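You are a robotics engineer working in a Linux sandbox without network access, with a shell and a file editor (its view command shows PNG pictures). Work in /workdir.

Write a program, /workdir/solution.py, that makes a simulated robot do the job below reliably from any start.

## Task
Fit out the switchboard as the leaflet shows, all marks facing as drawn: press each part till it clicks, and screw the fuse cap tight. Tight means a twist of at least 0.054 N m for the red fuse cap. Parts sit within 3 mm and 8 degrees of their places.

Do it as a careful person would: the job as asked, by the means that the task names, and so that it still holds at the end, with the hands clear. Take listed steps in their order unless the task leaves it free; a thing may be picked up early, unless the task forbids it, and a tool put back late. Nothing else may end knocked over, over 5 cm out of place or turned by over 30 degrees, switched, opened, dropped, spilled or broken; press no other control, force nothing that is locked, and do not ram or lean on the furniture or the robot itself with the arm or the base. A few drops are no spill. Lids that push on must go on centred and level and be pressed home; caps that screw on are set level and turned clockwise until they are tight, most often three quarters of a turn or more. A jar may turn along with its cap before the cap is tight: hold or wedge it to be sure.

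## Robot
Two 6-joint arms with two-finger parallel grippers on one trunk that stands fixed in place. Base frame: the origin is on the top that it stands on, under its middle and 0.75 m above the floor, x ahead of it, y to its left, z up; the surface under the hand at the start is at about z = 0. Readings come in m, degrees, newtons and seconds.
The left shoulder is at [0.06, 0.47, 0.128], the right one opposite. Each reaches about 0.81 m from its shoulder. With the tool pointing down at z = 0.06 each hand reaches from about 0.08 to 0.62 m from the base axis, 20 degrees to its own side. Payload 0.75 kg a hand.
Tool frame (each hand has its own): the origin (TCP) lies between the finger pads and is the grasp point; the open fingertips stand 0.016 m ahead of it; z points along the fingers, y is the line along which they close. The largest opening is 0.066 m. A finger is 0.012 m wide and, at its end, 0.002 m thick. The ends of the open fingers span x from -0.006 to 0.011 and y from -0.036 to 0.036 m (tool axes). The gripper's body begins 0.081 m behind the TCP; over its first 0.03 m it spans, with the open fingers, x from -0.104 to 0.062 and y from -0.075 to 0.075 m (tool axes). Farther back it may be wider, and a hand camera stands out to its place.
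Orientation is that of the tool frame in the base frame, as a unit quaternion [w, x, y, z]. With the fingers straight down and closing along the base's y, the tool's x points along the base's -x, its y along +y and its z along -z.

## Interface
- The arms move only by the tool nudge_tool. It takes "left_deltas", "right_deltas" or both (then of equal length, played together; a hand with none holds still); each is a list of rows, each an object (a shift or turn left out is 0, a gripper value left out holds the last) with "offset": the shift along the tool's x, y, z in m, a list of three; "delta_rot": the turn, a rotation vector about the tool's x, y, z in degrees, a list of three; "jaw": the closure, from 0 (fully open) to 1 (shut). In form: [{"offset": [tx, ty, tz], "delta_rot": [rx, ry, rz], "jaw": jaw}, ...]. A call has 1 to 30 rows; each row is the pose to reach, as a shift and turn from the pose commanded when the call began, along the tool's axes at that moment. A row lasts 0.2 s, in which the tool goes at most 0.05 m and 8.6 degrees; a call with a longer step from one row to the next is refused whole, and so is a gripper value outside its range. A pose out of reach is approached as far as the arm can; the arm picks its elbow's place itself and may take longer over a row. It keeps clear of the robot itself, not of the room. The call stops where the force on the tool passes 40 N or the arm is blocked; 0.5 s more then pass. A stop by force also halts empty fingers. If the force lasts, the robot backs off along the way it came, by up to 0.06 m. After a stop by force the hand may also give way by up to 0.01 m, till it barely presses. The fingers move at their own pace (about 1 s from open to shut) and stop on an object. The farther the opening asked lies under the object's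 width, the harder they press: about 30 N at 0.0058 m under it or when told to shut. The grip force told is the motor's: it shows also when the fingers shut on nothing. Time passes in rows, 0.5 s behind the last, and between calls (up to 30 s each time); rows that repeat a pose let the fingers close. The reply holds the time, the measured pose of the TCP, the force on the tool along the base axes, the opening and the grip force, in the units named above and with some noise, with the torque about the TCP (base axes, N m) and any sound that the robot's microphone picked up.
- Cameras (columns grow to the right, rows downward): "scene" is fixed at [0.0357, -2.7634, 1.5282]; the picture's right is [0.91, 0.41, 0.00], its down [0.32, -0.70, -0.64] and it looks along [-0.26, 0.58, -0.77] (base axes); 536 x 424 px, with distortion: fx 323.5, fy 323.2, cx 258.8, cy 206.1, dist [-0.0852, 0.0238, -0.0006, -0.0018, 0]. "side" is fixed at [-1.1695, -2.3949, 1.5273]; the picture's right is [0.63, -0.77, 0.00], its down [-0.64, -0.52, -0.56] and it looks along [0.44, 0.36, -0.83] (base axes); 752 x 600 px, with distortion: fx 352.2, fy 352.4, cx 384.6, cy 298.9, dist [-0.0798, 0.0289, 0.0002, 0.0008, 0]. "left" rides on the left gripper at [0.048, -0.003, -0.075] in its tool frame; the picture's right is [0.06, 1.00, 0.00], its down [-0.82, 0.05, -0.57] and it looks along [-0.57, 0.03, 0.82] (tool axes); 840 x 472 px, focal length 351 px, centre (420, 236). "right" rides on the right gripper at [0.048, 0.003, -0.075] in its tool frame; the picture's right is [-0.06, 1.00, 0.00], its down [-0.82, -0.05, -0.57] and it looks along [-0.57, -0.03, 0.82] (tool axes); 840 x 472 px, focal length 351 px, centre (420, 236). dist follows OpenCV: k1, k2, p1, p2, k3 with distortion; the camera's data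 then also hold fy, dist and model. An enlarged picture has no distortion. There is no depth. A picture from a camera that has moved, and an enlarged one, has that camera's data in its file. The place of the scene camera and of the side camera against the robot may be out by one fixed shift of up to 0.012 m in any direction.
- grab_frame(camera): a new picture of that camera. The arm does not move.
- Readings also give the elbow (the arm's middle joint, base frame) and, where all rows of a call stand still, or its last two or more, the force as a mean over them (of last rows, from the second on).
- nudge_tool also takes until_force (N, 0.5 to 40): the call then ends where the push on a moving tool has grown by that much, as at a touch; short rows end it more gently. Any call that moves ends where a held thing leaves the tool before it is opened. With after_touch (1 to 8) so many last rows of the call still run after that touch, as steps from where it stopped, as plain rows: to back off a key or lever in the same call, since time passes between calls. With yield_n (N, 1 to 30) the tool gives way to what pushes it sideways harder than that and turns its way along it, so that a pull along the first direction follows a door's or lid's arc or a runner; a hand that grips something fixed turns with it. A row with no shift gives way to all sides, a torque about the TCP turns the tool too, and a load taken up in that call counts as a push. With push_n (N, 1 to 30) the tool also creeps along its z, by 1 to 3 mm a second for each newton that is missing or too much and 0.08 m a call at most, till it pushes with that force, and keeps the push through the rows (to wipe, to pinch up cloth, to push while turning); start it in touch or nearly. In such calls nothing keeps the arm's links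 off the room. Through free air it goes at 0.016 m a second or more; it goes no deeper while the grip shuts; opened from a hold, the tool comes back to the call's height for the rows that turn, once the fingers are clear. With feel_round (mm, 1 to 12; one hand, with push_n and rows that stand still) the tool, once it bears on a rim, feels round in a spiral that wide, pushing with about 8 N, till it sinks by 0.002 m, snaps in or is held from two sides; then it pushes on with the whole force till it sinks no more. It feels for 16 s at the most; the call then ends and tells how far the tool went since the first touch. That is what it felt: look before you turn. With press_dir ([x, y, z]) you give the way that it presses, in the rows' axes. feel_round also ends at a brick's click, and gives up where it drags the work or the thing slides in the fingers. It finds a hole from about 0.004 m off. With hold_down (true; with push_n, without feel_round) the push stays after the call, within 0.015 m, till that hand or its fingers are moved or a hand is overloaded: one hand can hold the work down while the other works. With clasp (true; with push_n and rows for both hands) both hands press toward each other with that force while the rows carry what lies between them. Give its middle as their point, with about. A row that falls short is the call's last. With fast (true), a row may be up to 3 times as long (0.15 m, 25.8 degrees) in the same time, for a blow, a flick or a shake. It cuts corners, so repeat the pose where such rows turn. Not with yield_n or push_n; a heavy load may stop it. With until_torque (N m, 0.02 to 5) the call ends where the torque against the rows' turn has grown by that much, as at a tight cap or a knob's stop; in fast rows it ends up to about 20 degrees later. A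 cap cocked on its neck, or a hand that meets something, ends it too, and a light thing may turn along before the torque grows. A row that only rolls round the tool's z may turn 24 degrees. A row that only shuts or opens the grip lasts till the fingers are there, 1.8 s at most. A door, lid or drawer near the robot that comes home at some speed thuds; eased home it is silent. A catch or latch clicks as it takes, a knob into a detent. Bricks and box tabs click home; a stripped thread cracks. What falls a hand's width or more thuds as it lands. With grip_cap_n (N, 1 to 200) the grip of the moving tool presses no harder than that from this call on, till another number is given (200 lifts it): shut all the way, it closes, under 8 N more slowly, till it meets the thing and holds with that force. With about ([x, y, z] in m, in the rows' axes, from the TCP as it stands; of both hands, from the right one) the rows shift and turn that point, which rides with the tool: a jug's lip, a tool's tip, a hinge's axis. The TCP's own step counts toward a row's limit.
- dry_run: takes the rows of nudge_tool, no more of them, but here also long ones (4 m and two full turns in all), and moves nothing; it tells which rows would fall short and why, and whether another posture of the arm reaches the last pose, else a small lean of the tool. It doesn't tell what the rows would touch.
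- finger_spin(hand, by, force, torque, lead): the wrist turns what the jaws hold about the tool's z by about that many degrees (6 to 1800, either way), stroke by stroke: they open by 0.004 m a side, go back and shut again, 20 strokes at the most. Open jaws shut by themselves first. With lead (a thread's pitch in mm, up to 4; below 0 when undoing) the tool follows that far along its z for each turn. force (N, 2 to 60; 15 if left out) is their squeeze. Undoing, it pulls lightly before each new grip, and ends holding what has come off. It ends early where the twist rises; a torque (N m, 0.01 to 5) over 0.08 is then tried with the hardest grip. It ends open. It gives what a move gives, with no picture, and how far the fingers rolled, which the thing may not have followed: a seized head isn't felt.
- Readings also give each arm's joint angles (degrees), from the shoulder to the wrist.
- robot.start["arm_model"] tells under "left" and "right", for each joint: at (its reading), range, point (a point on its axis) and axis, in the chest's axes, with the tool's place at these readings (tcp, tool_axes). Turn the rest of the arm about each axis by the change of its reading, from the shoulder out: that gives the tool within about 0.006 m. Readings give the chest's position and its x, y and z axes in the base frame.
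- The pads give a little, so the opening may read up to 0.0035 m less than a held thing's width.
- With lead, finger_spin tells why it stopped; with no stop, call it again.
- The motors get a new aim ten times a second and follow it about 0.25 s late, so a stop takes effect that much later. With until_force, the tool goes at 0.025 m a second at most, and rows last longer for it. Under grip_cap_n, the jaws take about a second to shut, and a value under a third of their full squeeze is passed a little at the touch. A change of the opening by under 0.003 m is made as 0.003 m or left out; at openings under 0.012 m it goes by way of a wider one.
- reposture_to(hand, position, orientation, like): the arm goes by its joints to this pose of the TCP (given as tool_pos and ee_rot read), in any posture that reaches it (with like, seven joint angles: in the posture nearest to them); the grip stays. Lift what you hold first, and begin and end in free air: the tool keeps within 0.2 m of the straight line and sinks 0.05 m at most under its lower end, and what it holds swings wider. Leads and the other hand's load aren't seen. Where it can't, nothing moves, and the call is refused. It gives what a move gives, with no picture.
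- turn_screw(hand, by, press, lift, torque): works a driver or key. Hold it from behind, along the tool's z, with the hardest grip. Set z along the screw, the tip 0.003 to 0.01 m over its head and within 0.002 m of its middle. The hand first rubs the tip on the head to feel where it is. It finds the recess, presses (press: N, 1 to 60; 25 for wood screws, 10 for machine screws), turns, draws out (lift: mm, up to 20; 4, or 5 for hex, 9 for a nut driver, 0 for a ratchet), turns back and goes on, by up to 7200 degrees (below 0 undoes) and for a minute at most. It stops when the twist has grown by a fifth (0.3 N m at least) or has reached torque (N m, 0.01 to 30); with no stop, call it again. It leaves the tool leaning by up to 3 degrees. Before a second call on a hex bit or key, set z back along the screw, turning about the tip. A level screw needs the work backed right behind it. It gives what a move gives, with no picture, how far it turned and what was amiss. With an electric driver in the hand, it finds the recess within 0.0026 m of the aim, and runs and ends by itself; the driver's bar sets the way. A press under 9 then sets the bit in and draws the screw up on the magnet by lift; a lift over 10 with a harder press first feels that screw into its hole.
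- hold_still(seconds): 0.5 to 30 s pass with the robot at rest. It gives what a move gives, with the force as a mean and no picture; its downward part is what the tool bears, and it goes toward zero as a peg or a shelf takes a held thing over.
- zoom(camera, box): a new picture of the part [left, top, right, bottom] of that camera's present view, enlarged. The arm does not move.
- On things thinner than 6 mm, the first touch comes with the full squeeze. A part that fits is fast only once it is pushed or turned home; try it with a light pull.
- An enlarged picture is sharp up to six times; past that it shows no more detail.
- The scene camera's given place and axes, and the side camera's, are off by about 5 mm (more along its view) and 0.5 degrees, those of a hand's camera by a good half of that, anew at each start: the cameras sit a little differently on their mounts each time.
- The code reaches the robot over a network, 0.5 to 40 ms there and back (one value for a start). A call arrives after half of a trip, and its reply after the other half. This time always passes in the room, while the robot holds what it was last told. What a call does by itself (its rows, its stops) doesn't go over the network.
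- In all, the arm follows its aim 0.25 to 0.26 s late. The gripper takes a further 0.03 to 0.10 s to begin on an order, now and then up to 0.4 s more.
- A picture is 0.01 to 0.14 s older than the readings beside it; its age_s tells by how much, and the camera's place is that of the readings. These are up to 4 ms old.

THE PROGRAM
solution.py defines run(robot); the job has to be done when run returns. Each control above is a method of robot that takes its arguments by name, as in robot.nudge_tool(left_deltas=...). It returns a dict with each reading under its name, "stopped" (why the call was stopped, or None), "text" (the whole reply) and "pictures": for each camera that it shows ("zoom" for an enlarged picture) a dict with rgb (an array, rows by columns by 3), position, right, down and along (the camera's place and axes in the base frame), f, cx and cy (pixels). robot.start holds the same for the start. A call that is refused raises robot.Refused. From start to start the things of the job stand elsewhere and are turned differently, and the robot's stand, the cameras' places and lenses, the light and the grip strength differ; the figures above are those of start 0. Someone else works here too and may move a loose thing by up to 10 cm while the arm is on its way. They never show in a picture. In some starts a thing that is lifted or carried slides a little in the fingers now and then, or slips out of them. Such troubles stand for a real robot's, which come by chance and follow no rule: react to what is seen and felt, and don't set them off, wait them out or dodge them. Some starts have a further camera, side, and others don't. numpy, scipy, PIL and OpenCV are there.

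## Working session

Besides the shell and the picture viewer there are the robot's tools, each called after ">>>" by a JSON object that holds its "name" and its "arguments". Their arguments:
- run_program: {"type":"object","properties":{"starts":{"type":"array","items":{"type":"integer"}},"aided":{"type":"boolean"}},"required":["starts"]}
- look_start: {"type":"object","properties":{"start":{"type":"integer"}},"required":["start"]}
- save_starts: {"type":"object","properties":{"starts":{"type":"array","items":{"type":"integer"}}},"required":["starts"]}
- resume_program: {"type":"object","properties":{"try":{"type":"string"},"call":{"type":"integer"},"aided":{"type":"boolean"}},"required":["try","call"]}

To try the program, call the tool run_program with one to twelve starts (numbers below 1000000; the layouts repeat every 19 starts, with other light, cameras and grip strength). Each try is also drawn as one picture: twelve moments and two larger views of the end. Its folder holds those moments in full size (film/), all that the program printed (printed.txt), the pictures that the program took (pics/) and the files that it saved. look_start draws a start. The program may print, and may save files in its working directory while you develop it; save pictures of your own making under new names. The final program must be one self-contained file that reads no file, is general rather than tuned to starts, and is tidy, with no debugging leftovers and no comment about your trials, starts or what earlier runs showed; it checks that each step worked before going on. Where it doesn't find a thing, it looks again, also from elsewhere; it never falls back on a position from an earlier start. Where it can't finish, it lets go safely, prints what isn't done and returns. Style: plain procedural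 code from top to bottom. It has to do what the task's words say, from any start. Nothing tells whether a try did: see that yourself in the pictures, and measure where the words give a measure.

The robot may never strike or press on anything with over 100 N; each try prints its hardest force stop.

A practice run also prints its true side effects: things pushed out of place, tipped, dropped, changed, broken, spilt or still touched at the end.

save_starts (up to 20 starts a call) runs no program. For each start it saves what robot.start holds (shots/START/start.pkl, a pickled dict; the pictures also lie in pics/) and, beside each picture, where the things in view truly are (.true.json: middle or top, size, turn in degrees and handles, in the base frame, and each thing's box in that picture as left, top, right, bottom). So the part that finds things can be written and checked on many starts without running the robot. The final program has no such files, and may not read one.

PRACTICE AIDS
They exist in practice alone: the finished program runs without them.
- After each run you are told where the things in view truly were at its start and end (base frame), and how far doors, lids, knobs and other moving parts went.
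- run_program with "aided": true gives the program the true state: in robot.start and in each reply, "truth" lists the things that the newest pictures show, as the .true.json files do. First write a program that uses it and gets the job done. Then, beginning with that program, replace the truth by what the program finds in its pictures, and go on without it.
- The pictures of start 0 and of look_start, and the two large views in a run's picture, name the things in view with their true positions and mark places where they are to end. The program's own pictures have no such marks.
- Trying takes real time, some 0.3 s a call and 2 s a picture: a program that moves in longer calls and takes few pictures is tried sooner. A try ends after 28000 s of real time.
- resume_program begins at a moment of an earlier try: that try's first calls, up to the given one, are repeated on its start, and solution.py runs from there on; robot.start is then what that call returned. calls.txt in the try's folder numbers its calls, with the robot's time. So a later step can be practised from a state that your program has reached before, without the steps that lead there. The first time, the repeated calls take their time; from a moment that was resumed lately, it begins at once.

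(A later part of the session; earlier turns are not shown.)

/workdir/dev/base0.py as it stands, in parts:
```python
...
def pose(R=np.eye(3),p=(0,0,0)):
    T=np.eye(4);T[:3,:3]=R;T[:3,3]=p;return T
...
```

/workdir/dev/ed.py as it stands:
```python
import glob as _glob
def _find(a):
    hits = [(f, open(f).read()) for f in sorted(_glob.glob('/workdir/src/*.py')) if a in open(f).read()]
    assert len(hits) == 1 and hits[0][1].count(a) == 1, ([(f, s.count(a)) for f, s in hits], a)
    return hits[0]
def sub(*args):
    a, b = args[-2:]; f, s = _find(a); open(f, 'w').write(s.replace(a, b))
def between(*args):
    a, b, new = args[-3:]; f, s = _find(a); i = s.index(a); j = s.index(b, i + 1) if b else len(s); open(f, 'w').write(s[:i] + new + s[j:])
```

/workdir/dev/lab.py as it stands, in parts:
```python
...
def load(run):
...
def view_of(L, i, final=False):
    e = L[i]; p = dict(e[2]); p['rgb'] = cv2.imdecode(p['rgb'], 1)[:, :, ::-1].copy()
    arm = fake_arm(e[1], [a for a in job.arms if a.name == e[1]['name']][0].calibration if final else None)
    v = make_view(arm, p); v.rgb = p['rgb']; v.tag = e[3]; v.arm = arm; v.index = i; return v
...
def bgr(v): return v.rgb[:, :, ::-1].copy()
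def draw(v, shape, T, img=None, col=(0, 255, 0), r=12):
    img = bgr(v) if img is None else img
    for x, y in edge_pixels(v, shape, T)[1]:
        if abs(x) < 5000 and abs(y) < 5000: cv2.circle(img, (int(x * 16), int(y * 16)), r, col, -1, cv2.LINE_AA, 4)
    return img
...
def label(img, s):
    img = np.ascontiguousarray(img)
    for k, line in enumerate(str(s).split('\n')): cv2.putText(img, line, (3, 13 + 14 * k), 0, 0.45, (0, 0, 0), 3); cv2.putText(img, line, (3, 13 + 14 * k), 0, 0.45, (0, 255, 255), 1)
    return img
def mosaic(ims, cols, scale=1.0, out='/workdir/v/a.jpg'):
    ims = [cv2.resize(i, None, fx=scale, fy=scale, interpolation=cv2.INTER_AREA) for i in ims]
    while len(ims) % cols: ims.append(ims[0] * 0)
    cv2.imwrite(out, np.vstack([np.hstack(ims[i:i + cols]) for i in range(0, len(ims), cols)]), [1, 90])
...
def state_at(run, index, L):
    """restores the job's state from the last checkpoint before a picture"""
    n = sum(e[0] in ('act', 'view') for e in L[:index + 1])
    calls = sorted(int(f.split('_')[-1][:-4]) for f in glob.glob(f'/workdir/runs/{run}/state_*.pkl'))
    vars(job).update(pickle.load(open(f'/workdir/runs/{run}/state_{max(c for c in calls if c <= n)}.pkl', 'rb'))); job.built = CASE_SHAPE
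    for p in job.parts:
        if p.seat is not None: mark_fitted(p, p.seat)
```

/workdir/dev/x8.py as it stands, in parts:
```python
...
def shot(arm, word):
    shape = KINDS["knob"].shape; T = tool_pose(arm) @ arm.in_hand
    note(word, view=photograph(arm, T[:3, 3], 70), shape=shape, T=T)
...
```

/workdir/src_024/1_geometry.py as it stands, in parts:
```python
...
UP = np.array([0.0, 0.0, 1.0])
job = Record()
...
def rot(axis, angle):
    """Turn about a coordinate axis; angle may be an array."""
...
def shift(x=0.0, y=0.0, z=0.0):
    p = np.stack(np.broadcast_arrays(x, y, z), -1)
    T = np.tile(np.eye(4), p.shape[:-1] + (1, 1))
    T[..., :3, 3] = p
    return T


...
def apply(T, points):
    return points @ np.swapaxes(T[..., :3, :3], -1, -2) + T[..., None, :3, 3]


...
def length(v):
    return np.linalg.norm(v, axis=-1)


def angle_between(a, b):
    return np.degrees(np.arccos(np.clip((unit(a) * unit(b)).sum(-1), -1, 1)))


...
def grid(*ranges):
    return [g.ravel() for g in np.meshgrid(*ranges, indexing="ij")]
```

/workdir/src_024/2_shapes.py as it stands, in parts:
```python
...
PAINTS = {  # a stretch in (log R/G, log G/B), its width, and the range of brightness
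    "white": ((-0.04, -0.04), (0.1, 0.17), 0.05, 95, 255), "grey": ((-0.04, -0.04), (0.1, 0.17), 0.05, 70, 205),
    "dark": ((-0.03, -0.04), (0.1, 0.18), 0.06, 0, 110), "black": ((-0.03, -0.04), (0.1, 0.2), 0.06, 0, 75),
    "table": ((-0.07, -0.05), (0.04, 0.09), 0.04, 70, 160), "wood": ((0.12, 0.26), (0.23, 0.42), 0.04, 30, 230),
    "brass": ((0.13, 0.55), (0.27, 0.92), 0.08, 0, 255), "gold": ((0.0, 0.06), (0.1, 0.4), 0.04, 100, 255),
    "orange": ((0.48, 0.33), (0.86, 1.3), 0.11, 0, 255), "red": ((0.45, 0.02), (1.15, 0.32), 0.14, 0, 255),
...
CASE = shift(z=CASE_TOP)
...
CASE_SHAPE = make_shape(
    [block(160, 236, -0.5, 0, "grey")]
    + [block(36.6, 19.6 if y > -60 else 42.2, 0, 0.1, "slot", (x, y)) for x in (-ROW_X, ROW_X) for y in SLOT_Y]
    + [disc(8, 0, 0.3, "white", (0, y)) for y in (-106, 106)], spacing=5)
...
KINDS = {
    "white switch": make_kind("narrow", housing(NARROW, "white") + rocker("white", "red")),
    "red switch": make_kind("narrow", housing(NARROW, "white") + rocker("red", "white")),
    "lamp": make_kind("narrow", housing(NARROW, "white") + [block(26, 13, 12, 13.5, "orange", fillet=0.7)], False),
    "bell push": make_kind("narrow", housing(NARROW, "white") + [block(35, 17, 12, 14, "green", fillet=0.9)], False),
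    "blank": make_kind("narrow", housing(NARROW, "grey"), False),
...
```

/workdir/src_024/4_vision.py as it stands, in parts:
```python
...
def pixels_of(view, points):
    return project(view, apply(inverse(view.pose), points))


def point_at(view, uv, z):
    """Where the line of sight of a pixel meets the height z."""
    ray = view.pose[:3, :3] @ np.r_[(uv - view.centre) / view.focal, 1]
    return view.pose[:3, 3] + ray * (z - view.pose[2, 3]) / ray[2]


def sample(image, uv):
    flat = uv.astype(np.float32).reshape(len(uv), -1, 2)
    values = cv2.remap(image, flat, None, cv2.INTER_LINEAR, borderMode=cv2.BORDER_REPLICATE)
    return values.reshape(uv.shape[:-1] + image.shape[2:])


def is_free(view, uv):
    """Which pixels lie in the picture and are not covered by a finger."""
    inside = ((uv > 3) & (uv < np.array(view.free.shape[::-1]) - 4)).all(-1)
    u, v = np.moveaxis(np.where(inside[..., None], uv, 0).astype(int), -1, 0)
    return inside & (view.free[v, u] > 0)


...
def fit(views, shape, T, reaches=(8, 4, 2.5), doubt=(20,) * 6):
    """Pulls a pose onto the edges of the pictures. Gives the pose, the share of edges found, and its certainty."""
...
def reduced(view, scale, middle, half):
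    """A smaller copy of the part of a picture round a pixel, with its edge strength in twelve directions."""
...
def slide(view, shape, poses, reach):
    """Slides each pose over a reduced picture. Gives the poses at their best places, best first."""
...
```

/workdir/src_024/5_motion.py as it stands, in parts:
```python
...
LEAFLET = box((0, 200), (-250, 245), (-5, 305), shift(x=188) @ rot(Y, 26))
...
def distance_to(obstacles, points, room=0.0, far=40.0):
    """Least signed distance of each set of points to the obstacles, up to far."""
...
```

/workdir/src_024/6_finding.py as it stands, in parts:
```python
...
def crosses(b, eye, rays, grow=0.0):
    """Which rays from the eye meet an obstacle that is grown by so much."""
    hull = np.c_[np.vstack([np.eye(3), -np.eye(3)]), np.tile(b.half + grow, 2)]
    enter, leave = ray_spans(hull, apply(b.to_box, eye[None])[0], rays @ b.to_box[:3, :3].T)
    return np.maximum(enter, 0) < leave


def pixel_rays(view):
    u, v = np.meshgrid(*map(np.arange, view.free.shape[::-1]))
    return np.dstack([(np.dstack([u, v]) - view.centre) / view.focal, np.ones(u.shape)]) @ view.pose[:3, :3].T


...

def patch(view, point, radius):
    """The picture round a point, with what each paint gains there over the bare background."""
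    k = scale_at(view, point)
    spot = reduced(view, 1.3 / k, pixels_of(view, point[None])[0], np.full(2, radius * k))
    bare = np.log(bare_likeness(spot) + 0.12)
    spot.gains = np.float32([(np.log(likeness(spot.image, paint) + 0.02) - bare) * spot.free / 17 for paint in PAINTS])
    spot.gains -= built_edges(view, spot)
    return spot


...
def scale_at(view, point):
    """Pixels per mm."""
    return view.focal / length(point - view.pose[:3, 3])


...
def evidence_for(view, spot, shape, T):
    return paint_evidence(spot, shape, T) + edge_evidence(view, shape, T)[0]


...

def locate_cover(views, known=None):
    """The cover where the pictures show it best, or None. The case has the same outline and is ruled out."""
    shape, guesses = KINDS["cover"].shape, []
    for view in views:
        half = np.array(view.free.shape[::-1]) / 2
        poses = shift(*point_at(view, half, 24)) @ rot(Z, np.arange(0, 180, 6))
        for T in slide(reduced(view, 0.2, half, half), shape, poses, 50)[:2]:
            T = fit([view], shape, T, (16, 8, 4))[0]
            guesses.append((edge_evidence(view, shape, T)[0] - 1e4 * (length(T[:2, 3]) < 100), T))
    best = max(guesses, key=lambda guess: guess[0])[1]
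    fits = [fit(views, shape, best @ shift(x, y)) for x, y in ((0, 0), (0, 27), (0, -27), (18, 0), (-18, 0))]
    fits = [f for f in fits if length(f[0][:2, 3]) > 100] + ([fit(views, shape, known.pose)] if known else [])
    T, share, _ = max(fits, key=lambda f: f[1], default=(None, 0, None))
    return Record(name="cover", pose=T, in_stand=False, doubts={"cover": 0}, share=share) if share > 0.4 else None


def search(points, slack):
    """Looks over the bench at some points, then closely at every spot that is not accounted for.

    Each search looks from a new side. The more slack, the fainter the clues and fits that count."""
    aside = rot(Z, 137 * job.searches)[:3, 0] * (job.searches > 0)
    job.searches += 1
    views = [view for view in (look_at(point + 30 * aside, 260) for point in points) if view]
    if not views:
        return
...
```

```bash
cd /workdir && cp -r src src_024b && python3 - <<'E'
exec(open('dev/ed.py').read())
sub('''def patch(view, point, radius):
    """The picture round a point, with what each paint gains there over the bare background."""
    k = scale_at(view, point)
    spot = reduced(view, 1.3 / k,''','''def patch(view, point, radius, pixels_per_mm=1.3):
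    """The picture round a point, with what each paint gains there over the bare background."""
    k = scale_at(view, point)
    spot = reduced(view, pixels_per_mm / k,''')
between('def locate_cover(views, known=None):','def search(points, slack):','''COVER_LEANS = [(24, np.eye(4)), (70, np.eye(4))] + [(40, rot(X, lean)) for lean in (-14, 14)] \\
    + [(40, rot(Y, lean)) for lean in (-32, -16, 16, 32)]


def locate_cover(views, known=None):
    """The cover where the pictures show it best, or None. It may lie level, also on the case, or lean."""
    shape, gold = KINDS["cover"].shape, list(PAINTS).index("gold")
    shots = [(view, patch(view, point_at(view, view.centre, 30), 280, 0.3)) for view in views]
    shots = sorted(shots, key=lambda shot: -np.maximum(shot[1].gains[gold] - 0.06, 0).sum())[:4]
    views = [view for view, _ in shots]

    def evidence(T):
        return sum(evidence_for(view, spot, shape, T) for view, spot in shots)

    guesses = [known.pose] if known else []
    for view, spot in shots:
        for z, lean in COVER_LEANS:
            poses = shift(*point_at(view, view.centre, z)) @ rot(Z, np.arange(0, 180, 6)) @ lean
            guesses.append(fit([view], shape, slide(spot, shape, poses, 45)[0], (24, 16, 8, 4))[0])
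    guesses = sorted(guesses, key=evidence)[-3:]
    for attempt in range(2):
        T, share, _ = max((fit(views, shape, guess, (12, 8, 4, 2.5)) for guess in guesses), key=lambda f: evidence(f[0]))
        guesses = [T, *T @ shift([0, 0, 18, -18], [27, -27, 0, 0]), *T @ rot(X, [-8, 8]), *T @ rot(Y, [-10, 10])]
    cover = Record(name="cover", pose=T, in_stand=False, doubts={"cover": 0}, share=share, evidence=evidence(T))
    return cover if cover.evidence > 40 else None


''')
E
cat > dev/k1.py <<'E'
# cover location on logged views: k1.py run a b [a b ...]  (views with index in a..b together) or 'each'
exec(open('/workdir/dev/lab.py').read())
run=sys.argv[1]; L=load(run); ims=[]
for spec in sys.argv[2:]:
    a,b=map(int,(spec.split('-')*2)[:2])
    idx=[i for i in range(a,b+1) if L[i][0]=='view' and L[i][2]['f']<360]
    state_at(run,a,L); V=[view_of(L,i) for i in idx]; t=time.time(); c=locate_cover(V)
    print(spec,len(V),'%.0fs'%(time.time()-t), c and (c.pose[:3,3],c.pose[:3,2],c.share,c.evidence))
    v=min(V,key=lambda v:length(v.pose[:2,3]-c.pose[:2,3])) if c else V[0]
    ims.append(label(draw(v,KINDS['cover'].shape,c.pose,r=30) if c else bgr(v),spec))
mosaic(ims,3,0.55)
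E
python3 dev/k1.py 024_start124 907 918 921 922-928 964-998 1036-1070 1227 1231
```

```text
907 1 1s (array([ 60.66, 285.33,  25.71]), array([0., 0., 1.]), np.float64(0.6862096769385682), np.float64(146.5077829265557))
918 1 1s None
921 1 1s None
922-928 3 3s (array([124.61,  72.32,  39.5 ]), array([ 0.44, -0.  ,  0.9 ]), np.float64(0.617753601082309), np.float64(215.6380865569669))
964-998 16 7s (array([136.61,  80.24,  51.72]), array([0.24, 0.21, 0.95]), np.float64(0.634197868520176), np.float64(979.0788986315544))
1036-1070 16 7s (array([126.35,  78.29,  38.6 ]), array([0.44, 0.  , 0.9 ]), np.float64(0.6333204032871094), np.float64(789.9766546664695))Traceback (most recent call last):
  File "/workdir/dev/k1.py", line 7, in <module>
    state_at(run,a,L); V=[view_of(L,i) for i in idx]; t=time.time(); c=locate_cover(V)
                                                                       ~~~~~~~~~~~~^^^
  File "/workdir/src/6_finding.py", line 363, in locate_cover
    T, share, _ = max((fit(views, shape, guess, (12, 8, 4, 2.5)) for guess in guesses), key=lambda f: evidence(f[0]))
                  ~~~^^^^^^^^^^^^^^^^^^^^^^^^^^^^^^^^^^^^^^^^^^^^^^^^^^^^^^^^^^^^^^^^^^^^^^^^^^^^^^^^^^^^^^^^^^^^^^^^
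ValueError: max() iterable argument is empty
```

View /workdir/v/a.jpg

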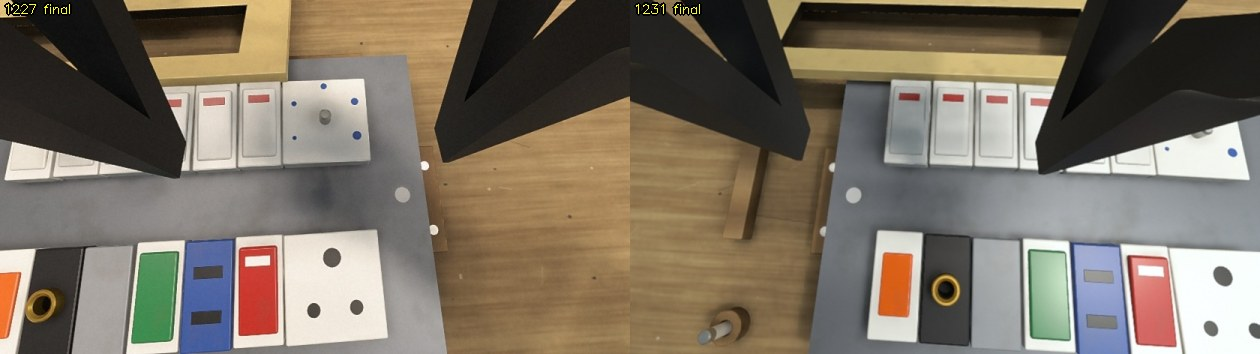

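```bash
cd /workdir && python3 dev/k1.py 024_start124 907 918 921 922-928 964-998 1036-1070 1121-1156; python3 - <<'E'
exec(open('/workdir/dev/lab.py').read())
L=load('024_start124'); print(job.arms[0].base[:3,3], job.arms[1].base[:3,3])
E
```

```text
907 1 1s (array([ 60.66, 285.33,  25.71]), array([0., 0., 1.]), np.float64(0.6862096769385682), np.float64(146.5077829265557))
918 1 1s None
921 1 1s None
922-928 3 3s (array([124.61,  72.32,  39.5 ]), array([ 0.44, -0.  ,  0.9 ]), np.float64(0.617753601082309), np.float64(215.6380865569669))
964-998 16 7s (array([136.61,  80.24,  51.72]), array([0.24, 0.21, 0.95]), np.float64(0.634197868520176), np.float64(979.0788986315544))
1036-1070 16 6s (array([126.35,  78.29,  38.6 ]), array([0.44, 0.  , 0.9 ]), np.float64(0.6333204032871094), np.float64(789.9766546664695))
1121-1156 16 6s (array([133.39,  76.14,  35.4 ]), array([0.43, 0.  , 0.9 ]), np.float64(0.5678119087103756), np.float64(796.3490149433351))
[-335.6    -9.34    1.76] [-338.7    -8.78   -1.41]
```

View /workdir/v/a.jpg

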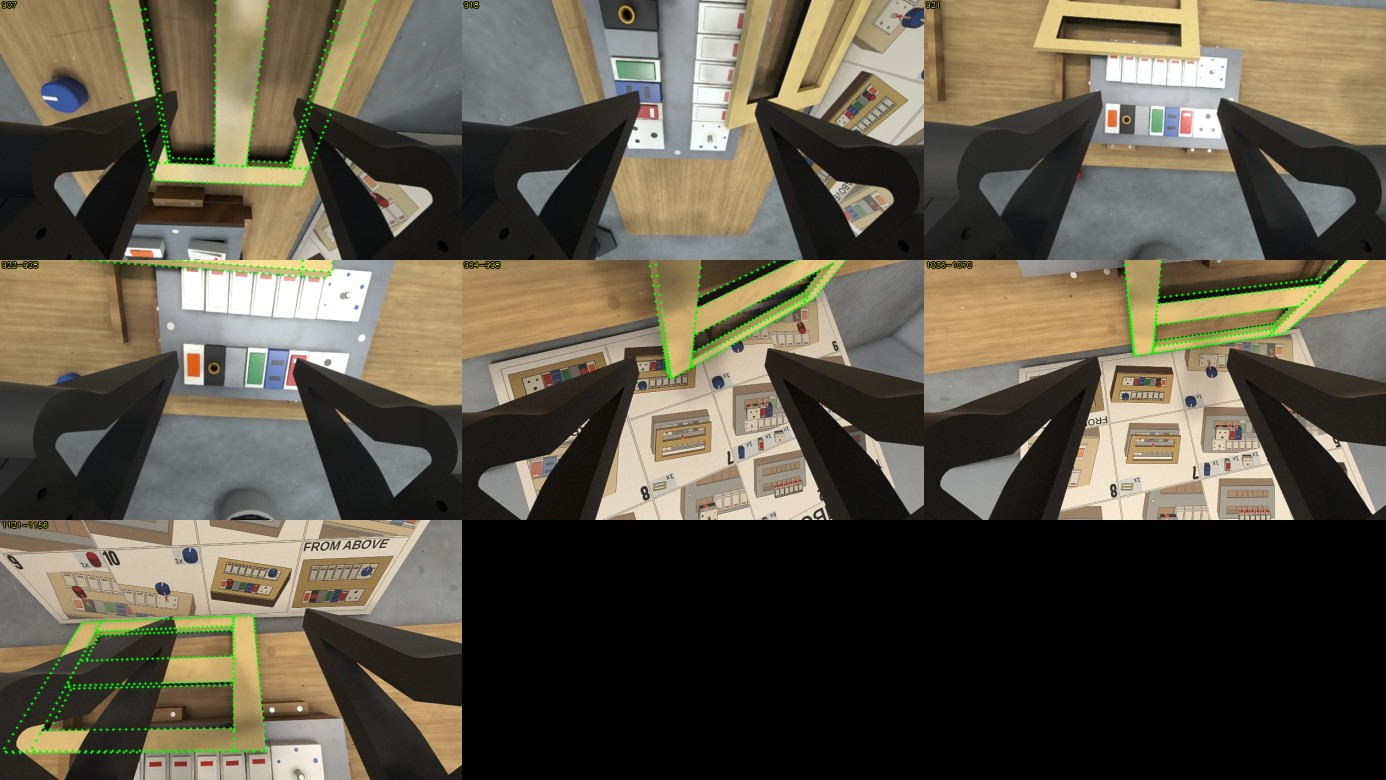

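```bash
cd /workdir && cat > dev/k2.py <<'E'
exec(open('/workdir/dev/lab.py').read())
import re
from multiprocessing import Pool
def one(run):
    L=load(run); lines=open(f'/workdir/runs/{run}/notes.txt').read().split('\n'); out=[run]
    full=[i for i,e in enumerate(L) if e[0]=='view' and e[2]['f']<360]
    last=max(int(l.split('#')[1]) for l in lines if ' sight [' in l)
    rv=[l for l in lines if 'review cover' in l]
    if not rv: return run+' none'
    ref=np.array(rv[0].split('[')[1].split(']')[0].split(),float)-[0,0,4]
    job.parts=[]; job.built=CASE_SHAPE; job.case=CASE
    V=[view_of(L,i) for i in [i for i in full if i>last][:16]]
    c=locate_cover(V); out.append('sweep '+(f'{c.pose[:3,3]-ref} t{angle_between(c.pose[:3,2],UP):.1f} s{c.share:.2f} e{c.evidence:.0f}' if c else 'None'))
    f=locate_cover(V[:8]); out.append('half '+(f'{f.pose[:3,3]} s{f.share:.2f} e{f.evidence:.0f}' if f else 'None'))
    i=int(rv[0].split('#')[1]); state_at(run,i,L); known=[p for p in job.parts if p.name=='cover'][0]
    r=locate_cover([view_of(L,i)],known); out.append('review '+(f'{r.pose[:3,3]-ref} t{angle_between(r.pose[:3,2],UP):.1f} s{r.share:.2f} e{r.evidence:.0f}' if r else 'None'))
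    return ' | '.join(out)
runs=[r.split('/')[-2] for r in sorted(glob.glob('/workdir/runs/02[234]_*/log.pkl'))]
with Pool(2) as P:
    for r in P.imap(one,runs): print(r,flush=True)
E
export OMP_NUM_THREADS=1 OPENBLAS_NUM_THREADS=1; time python3 dev/k2.py
```

```text
multiprocessing.pool.RemoteTraceback: 
"""
Traceback (most recent call last):
  File "/workdir/dev/k2.py", line 7, in one
    last=max(int(l.split('#')[1]) for l in lines if ' sight [' in l)
ValueError: max() iterable argument is empty
"""

The above exception was the direct cause of the following exception:

Traceback (most recent call last):
  File "/workdir/dev/k2.py", line 20, in <module>
    for r in P.imap(one,runs): print(r,flush=True)
             ~~~~~~^^^^^^^^^^
ValueError: max() iterable argument is empty

real	0m0.930s
user	0m0.969s
sys	0m0.170s
```

```bash
cd /workdir && head -24 runs/022_start100/notes.txt | cut -c1-110; head -22 runs/024_start120/notes.txt | cut -c1-110 | tail -6
```

```text
1 1    !! reposture_to None ['head pan, tilt: [4.7, 57.4]']
2 4    !! nudge_tool None ['head pan, tilt: [4.7, 57.4]']
3 5    !! reposture_to None ['head pan, tilt: [4.7, 57.4]']
4 8    !! nudge_tool None ['head pan, tilt: [4.7, 57.4]']
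6 11    !! nudge_tool None ['head pan, tilt: [4.7, 57.4]']
8 14    !! nudge_tool None ['head pan, tilt: [4.7, 57.4]']
10 18    !! nudge_tool None ['head pan, tilt: [4.7, 57.4]']
12 22    !! nudge_tool None ['head pan, tilt: [4.7, 57.4]']
14 26    !! nudge_tool None ['head pan, tilt: [4.7, 57.4]']
16 29    !! nudge_tool None ['head pan, tilt: [4.7, 57.4]']
18 32    !! nudge_tool None ['head pan, tilt: [4.7, 57.4]']
20 35    !! nudge_tool None ['head pan, tilt: [4.7, 57.4]']
22 37    !! nudge_tool None ['head pan, tilt: [4.7, 57.4]']
24 44    !! nudge_tool None ['head pan, tilt: [4.7, 57.4]']
25 46    !! nudge_tool None ['head pan, tilt: [4.7, 57.4]']
27 50    !! nudge_tool None ['head pan, tilt: [4.7, 57.4]']
28 54    !! nudge_tool None ['head pan, tilt: [4.7, 57.4]']
30 56    !! nudge_tool None ['head pan, tilt: [4.7, 57.4]']
32 60    !! nudge_tool None ['head pan, tilt: [4.7, 57.4]']
34 64    !! nudge_tool None ['head pan, tilt: [4.7, 57.4]']
36 67    !! nudge_tool None ['head pan, tilt: [4.7, 57.4]']
38 70    !! nudge_tool None ['head pan, tilt: [4.7, 57.4]']
40 74    !! nudge_tool None ['head pan, tilt: [4.7, 57.4]']
42 80    !! nudge_tool None ['head pan, tilt: [4.7, 57.4]']
40 79 sight [ 0.5  0.7  1.   0.  -0.1 -0. ] 0.93 #55
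43 88 sight [-0.1 -0.2 -0.6 -0.2  0.1 -0.1] 0.94 #59
76 134 found cover [ 60.2 284.4  25.3] 0.60
78 144 found fuse cap [-142.1  202.1    9.8] t90 d4.4 0.49 e104 [] #95
80 149 found fuse link [-70.2 174.8  27.9] t0 d5.2 0.52 e55 [] #98
82 153 found knob [-101.6  381.3   19.8] t0 d2.1 0.89 e196 [] #101
```

```bash
cd /workdir && python3 - <<'E'
s=open('dev/k2.py').read()
s=s.replace("""last=max(int(l.split('#')[1]) for l in lines if ' sight [' in l)""","""first=min(i for i,e in enumerate(L) if e[0]=='view' and e[2]['f']>360)""").replace("[i for i in full if i>last][:16]","[i for i in full if i<first][-16:]")
open('dev/k2.py','w').write(s)
E
export OMP_NUM_THREADS=1 OPENBLAS_NUM_THREADS=1; time python3 dev/k2.py
```

```text
022_start100 | sweep [ 0.12 -0.14 -0.52] t0.2 s0.64 e393 | half None | review [-0.    0.08  0.  ] t0.1 s0.65 e110
022_start102 | sweep None | half None | review [-0.   -0.03  0.04] t0.1 s0.66 e127
022_start103 | sweep [ 0.17 -0.39 -0.3 ] t0.2 s0.64 e303 | half [ 268.05 -117.84   54.42] s0.45 e110 | review [-0.    0.07  0.02] t0.2 s0.68 e127
022_start104 | sweep None | half None | review [ 0.03  0.04 -0.03] t0.1 s0.69 e144
022_start105 none
022_start106 | sweep None | half None | review [ 0.   -0.02 -0.04] t0.1 s0.67 e110
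022_start108 | sweep None | half None | review [-0.01  0.03 -0.02] t0.2 s0.66 e101
022_start109 | sweep None | half None | review [ 0.   -0.05  0.03] t0.1 s0.66 e117
022_start110 | sweep None | half [282.76 -98.13  31.65] s0.38 e59 | review [-0.02 -0.04  0.03] t0.1 s0.67 e122
022_start111 | sweep [ 1.08 -1.54 -0.64] t0.5 s0.62 e261 | half None | review [0.02 0.05 0.04] t0.1 s0.65 e120
023_start112 none
023_start113 none
023_start114 none
023_start115 none
023_start116 | sweep [-0.39  0.24 -0.19] t0.5 s0.64 e370 | half [ 279.42 -104.05  -15.24] s0.34 e52 | review [-0.04  0.03 -0.03] t0.1 s0.66 e133
023_start117 none
023_start118 none
023_start119 none
024_start120 | sweep [ 0.06  0.03 -0.26] t0.2 s0.64 e503 | half [265.72 -70.57  21.82] s0.39 e63 | review [ 0.03 -0.03  0.01] t0.2 s0.67 e152
024_start121 | sweep [-0.07 -0.1  -0.38] t0.4 s0.67 e606 | half None | review [-0.02 -0.06 -0.04] t0.1 s0.66 e142
024_start122 | sweep [ 0.02 -0.37 -0.55] t0.4 s0.62 e539 | half [ 267.74 -117.55   55.09] s0.47 e169 | review [-0.05  0.06 -0.02] t0.1 s0.70 e162
024_start123 | sweep None | half None | review [ 0.07 -0.03  0.04] t0.2 s0.65 e124
024_start124 | sweep [-0.52 -0.33 -0.51] t0.4 s0.63 e318 | half None | review [-0.05  0.03  0.01] t0.2 s0.69 e147
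024_start125 | sweep [ 0.25 -0.1  -0.3 ] t0.6 s0.60 e383 | half [280.18 -87.54   9.25] s0.39 e48 | review [ 0.04 -0.06  0.01] t0.1 s0.66 e130
024_start126 | sweep [ 0.16 -0.28 -0.16] t0.4 s0.65 e312 | half [ 298.96 -132.04   21.74] s0.37 e47 | review [-0.04 -0.02  0.03] t0.3 s0.66 e117
024_start127 | sweep [ 0.49 -0.32 -0.5 ] t0.3 s0.65 e334 | half [294.27 -94.92  20.29] s0.37 e73 | review [ 0.02  0.05 -0.01] t0.1 s0.64 e110
024_start128 | sweep [ 226.65 -379.08    3.2 ] t10.6 s0.30 e69 | half None | review [-0.04  0.01 -0.01] t0.2 s0.66 e142
024_start129 | sweep [ 0.13 -0.53 -0.73] t0.5 s0.65 e352 | half [287.76 -98.94  38.41] s0.41 e65 | review [-0.05  0.02 -0.03] t0.1 s0.66 e135
024_start130 | sweep None | half [277.06 -87.95  37.59] s0.36 e42 | review [ 0.02 -0.02  0.03] t0.0 s0.65 e121
024_start131 | sweep [ 0.14 -0.18 -0.45] t0.1 s0.65 e363 | half [285.63 -95.92  39.16] s0.39 e79 | review [-0.04 -0.03 -0.05] t0.3 s0.66 e139
real	2m23.876s
user	4m41.882s
sys	0m1.553s
```

```bash
cd /workdir && python3 - <<'E'
exec(open('dev/ed.py').read())
sub('''    shots = sorted(shots, key=lambda shot''','''    for view, spot in shots:
        spot.gains *= ~crosses(LEAFLET, view.pose[:3, 3], pixel_rays(spot))
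    shots = sorted(shots, key=lambda shot''')
sub('''        return sum(evidence_for(view, spot, shape, T) for view, spot in shots)
''','''        return sum(evidence_for(view, spot, shape, T) for view, spot in shots) * (distance_to([LEAFLET], T[None, :3, 3]) > 0)
''')
E
sed -i "s/glob.glob('\/workdir\/runs\/02\[234\]_\*\/log.pkl')/glob.glob('\/workdir\/runs\/02[24]_*\/log.pkl')/" dev/k2.py
export OMP_NUM_THREADS=1 OPENBLAS_NUM_THREADS=1; time python3 dev/k2.py
```

```text
022_start100 | sweep [ 0.11 -0.1  -0.39] t0.5 s0.63 e321 | half None | review [-0.    0.08  0.  ] t0.1 s0.65 e110
022_start102 | sweep None | half None | review [-0.   -0.03  0.04] t0.1 s0.66 e127
022_start103 | sweep [ 0.24 -0.41 -0.37] t0.3 s0.64 e422 | half None | review [-0.    0.07  0.02] t0.2 s0.68 e127
022_start104 | sweep [ 0.08 -0.1   0.18] t0.3 s0.64 e451 | half None | review [ 0.03  0.04 -0.03] t0.1 s0.69 e144
022_start105 none
022_start106 | sweep None | half None | review [ 0.   -0.02 -0.04] t0.1 s0.67 e110
022_start108 | sweep None | half None | review [-0.01  0.03 -0.02] t0.2 s0.66 e101
022_start109 | sweep [-0.35  0.13 -0.22] t0.2 s0.66 e322 | half None | review [ 0.   -0.05  0.03] t0.1 s0.66 e117
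022_start110 | sweep [ 0.05 -0.31 -0.17] t0.4 s0.65 e210 | half None | review [-0.02 -0.04  0.03] t0.1 s0.67 e122
022_start111 | sweep [ 1.08 -1.54 -0.64] t0.5 s0.62 e261 | half None | review [0.02 0.05 0.04] t0.1 s0.65 e120
024_start120 | sweep [ 0.09  0.06 -0.25] t0.3 s0.67 e495 | half None | review [ 0.03 -0.03  0.01] t0.2 s0.67 e152
024_start121 | sweep [-0.07 -0.1  -0.38] t0.4 s0.67 e606 | half None | review [-0.02 -0.06 -0.04] t0.1 s0.66 e142
024_start122 | sweep [ 0.02 -0.37 -0.55] t0.4 s0.62 e539 | half None | review [-0.05  0.06 -0.02] t0.1 s0.70 e162
024_start123 | sweep [-0.02 -0.14 -0.57] t0.2 s0.62 e310 | half None | review [ 0.07 -0.03  0.04] t0.2 s0.65 e124
024_start124 | sweep [-0.68 -0.17 -0.62] t0.7 s0.62 e404 | half None | review [-0.05  0.03  0.01] t0.2 s0.69 e147
024_start125 | sweep [ 0.24 -0.06 -0.18] t0.9 s0.59 e312 | half None | review [ 0.04 -0.06  0.01] t0.1 s0.66 e130
024_start126 | sweep [ 0.15 -0.33 -0.77] t0.2 s0.63 e451 | half None | review [-0.04 -0.02  0.03] t0.3 s0.66 e117
024_start127 | sweep [ 0.41 -0.38 -0.66] t0.3 s0.71 e502 | half None | review [ 0.02  0.05 -0.01] t0.1 s0.64 e110
024_start128 | sweep [-0.21  0.43  0.14] t0.5 s0.63 e352 | half None | review [-0.04  0.01 -0.01] t0.2 s0.66 e142
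024_start129 | sweep [-0.07 -0.19 -0.47] t0.1 s0.72 e549 | half None | review [-0.05  0.02 -0.03] t0.1 s0.66 e135
024_start130 | sweep None | half None | review [ 0.02 -0.02  0.03] t0.0 s0.65 e121
024_start131 | sweep [ 0.04 -0.09 -0.94] t0.6 s0.65 e599 | half None | review [-0.04 -0.03 -0.05] t0.3 s0.66 e139
real	2m23.606s
user	4m30.268s
sys	0m1.131s
```

```bash
cd /workdir && cat > dev/k3.py <<'E'
exec(open('/workdir/dev/lab.py').read())
ims=[]
for run in sys.argv[1:]:
    L=load(run); full=[i for i,e in enumerate(L) if e[0]=='view' and e[2]['f']<360]
    first=min(i for i,e in enumerate(L) if e[0]=='view' and e[2]['f']>360)
    job.parts=[]; job.built=CASE_SHAPE; job.case=CASE; gold=list(PAINTS).index('gold')
    for i in [i for i in full if i<first][-16:]:
        v=view_of(L,i); s=patch(v,point_at(v,v.centre,30),280,0.3); s.gains*=~crosses(LEAFLET,v.pose[:3,3],pixel_rays(s))
        g=np.maximum(s.gains[gold]-0.06,0); im=np.uint8(s.image[:,:,::-1]*s.free[...,None]); 
        gm=np.uint8(np.clip(128+s.gains[gold]*1000,0,255))[...,None].repeat(3,2)
        ims.append(label(np.vstack([cv2.resize(im,(168,168))[30:140],cv2.resize(gm,(168,168))[30:140]]),'%.0f'%g.sum()))
mosaic(ims,8)
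E
python3 dev/k3.py 022_start102 024_start130
```

```text
(no output)
```

View /workdir/v/a.jpg

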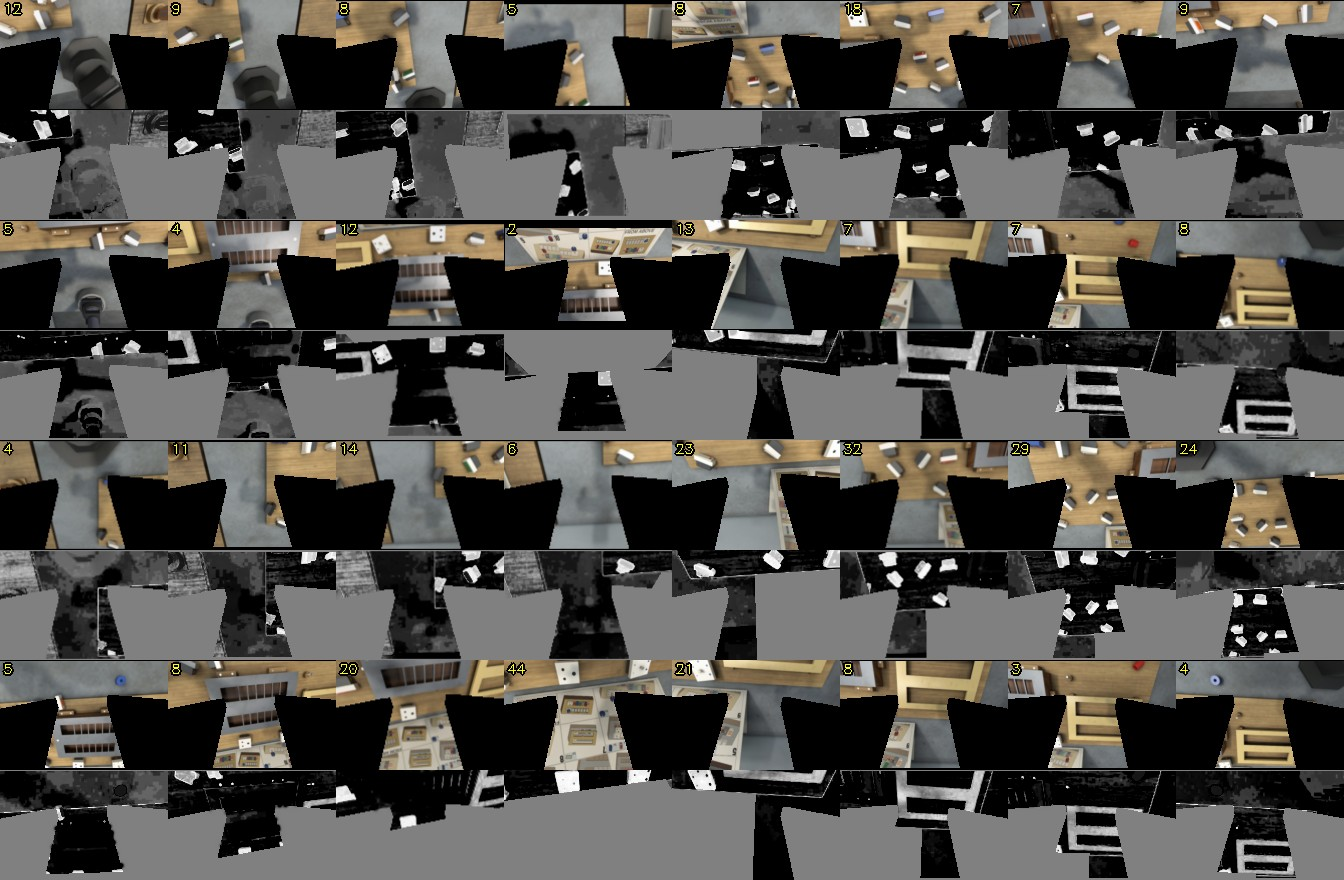

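```bash
cd /workdir && cat > dev/k4.py <<'E'
exec(open('/workdir/dev/lab.py').read())
for run in [r.split('/')[-2] for r in sorted(glob.glob('/workdir/runs/024_*/log.pkl'))]:
    L=load(run); lines=open(f'/workdir/runs/{run}/notes.txt').read().split('\n')
    i=int([l for l in lines if 'review cover' in l][0].split('#')[1]); state_at(run,i,L); c=[p for p in job.parts if p.name=='cover'][0]
    full=[i for i,e in enumerate(L) if e[0]=='view' and e[2]['f']<360]; first=min(i for i,e in enumerate(L) if e[0]=='view' and e[2]['f']>360)
    P=np.transpose(grid([-71,-8,8,71.],np.arange(-100.,101,5),[8])); W=np.transpose(grid([-100,-110.],np.arange(-100.,101,5),[-14])); G=[];B=[]
    for k in [k for k in full if k<first][-3:]+[i]:
        v=view_of(L,k)
        for Q,out in((P,G),(W,B)):
            uv=pixels_of(v,apply(c.pose,Q)); out+=list(sample(v.image,uv)[is_free(v,uv)])
    f=lambda G:np.percentile(np.c_[-np.diff(np.log(np.array(G)+8),axis=1),np.mean(G,1)/100],[5,50,95],axis=0).T.ravel()
    print(run,f(G),f(B))
E
python3 dev/k4.py
```

```text
024_start120 [-0.    0.04  0.1   0.18  0.31  0.35  1.64  2.11  2.27] [0.15 0.16 0.17 0.31 0.33 0.35 1.17 1.54 1.83]
024_start121 [0.01 0.07 0.1  0.17 0.33 0.36 1.46 1.99 2.2 ] [0.15 0.16 0.2  0.31 0.33 0.36 1.04 1.38 1.54]
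024_start122 [-0.    0.06  0.1   0.14  0.31  0.35  1.79  2.11  2.37] [0.15 0.16 0.18 0.31 0.32 0.34 1.4  1.56 1.77]
024_start123 [0.06 0.1  0.11 0.22 0.35 0.37 1.45 1.87 2.1 ] [0.14 0.16 0.19 0.3  0.33 0.34 1.04 1.3  1.48]
024_start124 [0.07 0.1  0.12 0.22 0.36 0.38 1.33 1.8  2.01] [0.15 0.17 0.18 0.31 0.33 0.36 0.97 1.22 1.41]
024_start125 [0.05 0.09 0.11 0.22 0.35 0.37 1.47 1.92 2.2 ] [0.15 0.16 0.18 0.32 0.33 0.35 1.06 1.38 1.66]
024_start126 [0.02 0.09 0.12 0.21 0.35 0.37 1.48 2.05 2.25] [0.15 0.17 0.19 0.32 0.33 0.35 1.07 1.36 1.62]
024_start127 [0.06 0.1  0.11 0.21 0.36 0.38 1.33 1.74 1.97] [0.15 0.17 0.19 0.31 0.34 0.37 1.   1.17 1.34]
024_start128 [0.06 0.09 0.11 0.24 0.36 0.38 1.31 1.78 1.93] [0.14 0.16 0.18 0.32 0.34 0.36 1.04 1.22 1.37]
024_start129 [0.05 0.09 0.11 0.2  0.35 0.38 1.39 1.91 2.11] [0.14 0.16 0.18 0.32 0.33 0.35 1.05 1.33 1.5 ]
024_start130 [0.07 0.1  0.12 0.22 0.36 0.38 1.29 1.75 1.93] [0.15 0.17 0.18 0.31 0.33 0.35 0.97 1.2  1.36]
024_start131 [-0.    0.05  0.1   0.13  0.31  0.35  1.72  2.2   2.4 ] [0.15 0.16 0.17 0.3  0.32 0.35 1.34 1.63 1.86]
```

```bash
cd /workdir && python3 - <<'E'
exec(open('dev/ed.py').read())
between('def locate_cover(views, known=None):','def search(points, slack):','''def locate_cover(views, known=None):
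    """The cover where the pictures show it best, or None. It may lie level, also on the case, or lean."""
    shape = KINDS["cover"].shape
    spots = [patch(view, point_at(view, view.centre, 30), 280, 0.3) for view in views]

    def evidence(T):
        return sum(evidence_for(view, spot, shape, T) for view, spot in zip(views, spots))

    guesses = [known.pose] if known else []
    for view, spot in zip(views, spots):
        spot.gains *= ~crosses(LEAFLET, view.pose[:3, 3], pixel_rays(spot))
        for z, lean in COVER_LEANS:
            poses = shift(*point_at(view, view.centre, z)) @ rot(Z, np.arange(0, 180, 6)) @ lean
            guesses.append(fit([view], shape, slide(spot, shape, poses, 45)[0], (24, 16, 8, 4))[0])
    guesses = sorted(guesses, key=evidence)[-3:]
    for attempt in range(2):
        T, share, _ = max((fit(views, shape, T, (12, 8, 4, 2.5)) for T in guesses), key=lambda f: evidence(f[0]))
        guesses = [T, *T @ shift([0, 0, 18, -18], [27, -27, 0, 0]), *T @ rot(X, [-8, 8]), *T @ rot(Y, [-10, 10])]
    if evidence(T) < 40 or distance_to([LEAFLET], T[None, :3, 3]) < 0:
        return None
    return Record(name="cover", pose=T, in_stand=False, doubts={"cover": 0}, share=share, evidence=evidence(T))


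''')
E
export OMP_NUM_THREADS=1 OPENBLAS_NUM_THREADS=1; time timeout 560 python3 dev/k2.py
```

```text
022_start100 | sweep [ 0.15 -0.11 -0.52] t0.2 s0.69 e1009 | half None | review [-0.    0.08  0.  ] t0.1 s0.65 e110
022_start102 | sweep [-0.32 -0.25 -0.42] t0.3 s0.66 e923 | half None | review [-0.   -0.03  0.04] t0.1 s0.66 e127
022_start103 | sweep [ 0.3  -0.37  0.29] t0.3 s0.59 e842 | half None | review [-0.    0.07  0.02] t0.2 s0.68 e127
022_start104 | sweep [-0.05  0.02  0.16] t0.2 s0.65 e939 | half None | review [ 0.03  0.04 -0.03] t0.1 s0.69 e144
022_start105 none
022_start106 | sweep [ 0.2  -0.51 -0.24] t0.1 s0.69 e822 | half None | review [ 0.   -0.02 -0.04] t0.1 s0.67 e110
022_start108 | sweep [-0.07 -0.11 -0.29] t0.2 s0.62 e639 | half None | review [-0.01  0.03 -0.02] t0.2 s0.66 e101
022_start109 | sweep [-0.25  0.03  0.06] t0.1 s0.69 e936 | half None | review [ 0.   -0.05  0.03] t0.1 s0.66 e117
022_start110 | sweep [ 0.04 -0.37 -0.25] t0.3 s0.65 e938 | half None | review [-0.02 -0.04  0.03] t0.1 s0.67 e122
022_start111 | sweep [ 0.86 -1.33 -0.02] t0.1 s0.65 e840 | half None | review [0.02 0.05 0.04] t0.1 s0.65 e120
024_start120 | sweep [ 0.09 -0.09  0.53] t0.1 s0.60 e951 | half None | review [ 0.03 -0.03  0.01] t0.2 s0.67 e152
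024_start121 | sweep [-0.13  0.04  0.  ] t0.2 s0.70 e1115 | half None | review [-0.02 -0.06 -0.04] t0.1 s0.66 e142
024_start122 | sweep [ 0.1  -0.52  0.43] t0.1 s0.56 e902 | half None | review [-0.05  0.06 -0.02] t0.1 s0.70 e162
024_start123 | sweep [ 0.1  -0.11 -0.32] t0.2 s0.67 e959 | half None | review [ 0.07 -0.03  0.04] t0.2 s0.65 e124
024_start124 | sweep [-0.5  -0.31  0.27] t0.1 s0.60 e878 | half None | review [-0.05  0.03  0.01] t0.2 s0.69 e147
024_start125 | sweep [ 0.25 -0.3  -0.14] t0.3 s0.64 e929 | half None | review [ 0.04 -0.06  0.01] t0.1 s0.66 e130
024_start126 | sweep [ 0.12 -0.07 -0.58] t0.4 s0.56 e775 | half None | review [-0.04 -0.02  0.03] t0.3 s0.66 e117
024_start127 | sweep [ 0.55 -0.33 -0.78] t0.3 s0.69 e932 | half None | review [ 0.02  0.05 -0.01] t0.1 s0.64 e110
024_start128 | sweep [-0.33  0.6  -0.11] t0.3 s0.66 e1000 | half None | review [-0.04  0.01 -0.01] t0.2 s0.66 e142
024_start129 | sweep [ 0.02 -0.09 -0.48] t0.3 s0.69 e1109 | half None | review [-0.05  0.02 -0.03] t0.1 s0.66 e135
024_start130 | sweep [-0.04 -0.02 -0.42] t0.4 s0.64 e852 | half None | review [ 0.02 -0.02  0.03] t0.0 s0.65 e121
024_start131 | sweep [ 0.1  -0.08 -0.42] t0.2 s0.66 e1012 | half None | review [-0.04 -0.03 -0.05] t0.3 s0.66 e139
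real	5m27.355s
user	10m17.971s
sys	0m2.732s
```

```bash
cd /workdir && grep -h -E "(found|clue|review) knob" runs/02[234]_*/notes.txt | sed -E 's/.*(found|clue|review) knob \[[^]]*\] t([0-9]+) d[0-9.]+ ([0-9.]+) e([-0-9]+).*/\1 \2 \3 \4/' | python3 -c "
import sys,collections,numpy as np
D=collections.defaultdict(list)
for l in sys.stdin:
    w,t,s,e=l.split(); D[round(int(t)/30)*30].append((float(s),int(e)))
for k in sorted(D): print(k,len(D[k]),' '.join('%.2f/%d'%x for x in sorted(D[k])[:26]))
"; echo; grep -n -B3 -A6 "grasp failed" runs/024_start12[2357]/notes.txt | cut -c14-150 | grep -E "plan|at grasp|gripped|failed|review" | head -70; grep -H -B2 "fell short" runs/02[234]_*/notes.txt | grep "fell short" | cut -c1-130
```

```text
t122/notes.txt-126-340 668 review white switch [-163.3 -298.1   13.7] t179 d1.1 0.56 e159 [0] #403
t122/notes.txt-127-342 673 at grasp [-0.1 -0.7 -1.2] [ 0.1  0.7 -2.1]
t122/notes.txt-128-343 674 gripped 40.30 30.70
t122/notes.txt:129:343 674    !! grasp failed
t122/notes.txt-132-353 689 plan white switch right 36.00 50.00 False
t122/notes.txt-133-356 705 review white switch [-164.9 -300.1   13.7] t180 d1.3 0.54 e96 [0] #421
t122/notes.txt-134-360 712 at grasp [0.4 0.4 0.1] [ 1.9  2.7 -0.4]
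t122/notes.txt-135-361 713 gripped 35.30 31.30
t122/notes.txt-142-371 739 plan white switch right 36.00 50.00 False
t122/notes.txt-143-375 751 at grasp [-0.2 -0.1 -1.2] [ 0.1 -0.4 -0.7]
t122/notes.txt-144-376 752 gripped 40.00 31.30
t122/notes.txt:145:376 752    !! grasp failed
t122/notes.txt-148-386 768 plan white switch right 36.00 50.00 False
t122/notes.txt-149-388 778 review nothing [ -92.1 -263.1   25.3] #458
t122/notes.txt-150-390 784 review white switch [ -92.1 -263.    25.7] t180 d0.1 0.63 e357 [0] #461
t122/notes.txt-151-390 784 plan white switch right 36.00 50.00 False
t122/notes.txt-152-393 797 at grasp [ 0.2 -0.1 -1.5] [ 2.8  1.  -0.9]
t122/notes.txt-153-394 798 gripped 43.70 30.70
t122/notes.txt:154:394 798    !! grasp failed
t123/notes.txt-209-506 935 plan blank right 45.00 52.00 False
t123/notes.txt-210-509 946 review blank [ -54.7 -160.1   22.5] t85 d0.9 0.76 e488 [82] #594
t123/notes.txt-211-512 952 at grasp [-3.1  1.   4.7] [-6.5 -9.4  8.4]
t123/notes.txt:212:512 952    !! grasp failed
t123/notes.txt-215-522 967 plan blank right 33.00 47.00 False
t123/notes.txt-216-524 975 review blank [ -55.3 -160.1   22.2] t84 d0.6 0.77 e516 [75] #611
t123/notes.txt-217-528 982 at grasp [ 0.7 -0.5 -0.7] [-0.8 -0.7  0.2]
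t123/notes.txt-218-529 983 gripped 28.80 32.80
t125/notes.txt-127-341 673 review white switch [  20.5 -470.    13.2] t179 d0.9 0.58 e198 [0] #402
t125/notes.txt-128-343 678 at grasp [-0.8 -0.6 -0.6] [0.  0.8 0.3]
t125/notes.txt-129-344 679 gripped 40.00 32.40
t125/notes.txt:130:344 679    !! grasp failed
t125/notes.txt-133-355 699 plan white switch right 36.00 50.00 False
t125/notes.txt-134-357 706 review white switch [  22.5 -470.3   13.5] t179 d0.3 0.56 e133 [0] #420
t125/notes.txt-135-360 711 at grasp [-0.5  0.4  0.6] [-0.4  0.1 -0.1]
t125/notes.txt-136-361 712 gripped 35.10 32.80
t127/notes.txt-205-478 936 plan blank right 45.00 59.00 False
t127/notes.txt-206-480 940 review blank [-151.2 -412.1   15.9] t39 d0.2 0.74 e111 [72] #566
t127/notes.txt-207-482 944 at grasp [ 18.7 -30.1  36.3] [ 1.7 -0.7  1.4]
t127/notes.txt:208:482 944    !! grasp failed
t127/notes.txt-212-496 967 plan blank right 45.00 59.00 False
t127/notes.txt-213-498 972 review blank [-150.8 -412.3   15.8] t39 d0.5 0.87 e159 [74] #586
t127/notes.txt-214-500 976 at grasp [ 11.1 -16.8  34.7] [ 0.7 -1.3  2.4]
t127/notes.txt:215:500 976    !! grasp failed
t127/notes.txt-219-513 994 plan blank right 45.00 59.00 False
t127/notes.txt-220-515 1003 review blank [-151.  -411.6   16.7] t39 d0.5 0.87 e155 [70] #605
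t127/notes.txt-221-519 1010 at grasp [-0.1  0.2 -0.7] [ 2.4  1.7 -1.3]
runs/022_start108/notes.txt:506 1028    !! travel fell short [-5.2  1.  -7.2 -2.6  6.3 -5. ]
runs/023_start112/notes.txt:44 76    !! travel fell short [-21.2  35.1 -58.3  20.8  33.6  18.1]
runs/023_start112/notes.txt:47 79    !! travel fell short [-21.1  35.6 -63.2  20.1  38.1  16.2]
runs/023_start112/notes.txt:50 82    !! travel fell short [-20.8  37.  -69.5  19.   43.2  13.4]
runs/023_start112/notes.txt:68 108    !! travel fell short [ -0.2 -11.4  14.7  -3.1  -8.6 -16. ]
runs/023_start112/notes.txt:71 112    !! travel fell short [ -0.3  -9.4   7.7  -2.7  -2.  -15.5]
runs/023_start112/notes.txt:74 115    !! travel fell short [ -0.3  -7.    0.5  -2.9   3.8 -15.2]
runs/024_start127/notes.txt:486 953    !! travel fell short [-5.3  1.2 -7.6 -2.6  7.  -5.1]
runs/024_start127/notes.txt:503 981    !! travel fell short [-5.7  1.4 -6.3  0.2  7.5 -5. ]
runs/024_start131/notes.txt:257 502    !! travel fell short [ 3.7 -0.9 -1.6  0.1  2.1  4.2]Traceback (most recent call last):
  File "<string>", line 5, in <module>
    w,t,s,e=l.split(); D[round(int(t)/30)*30].append((float(s),int(e)))
    ^^^^^^^
ValueError: too many values to unpack (expected 4)
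```

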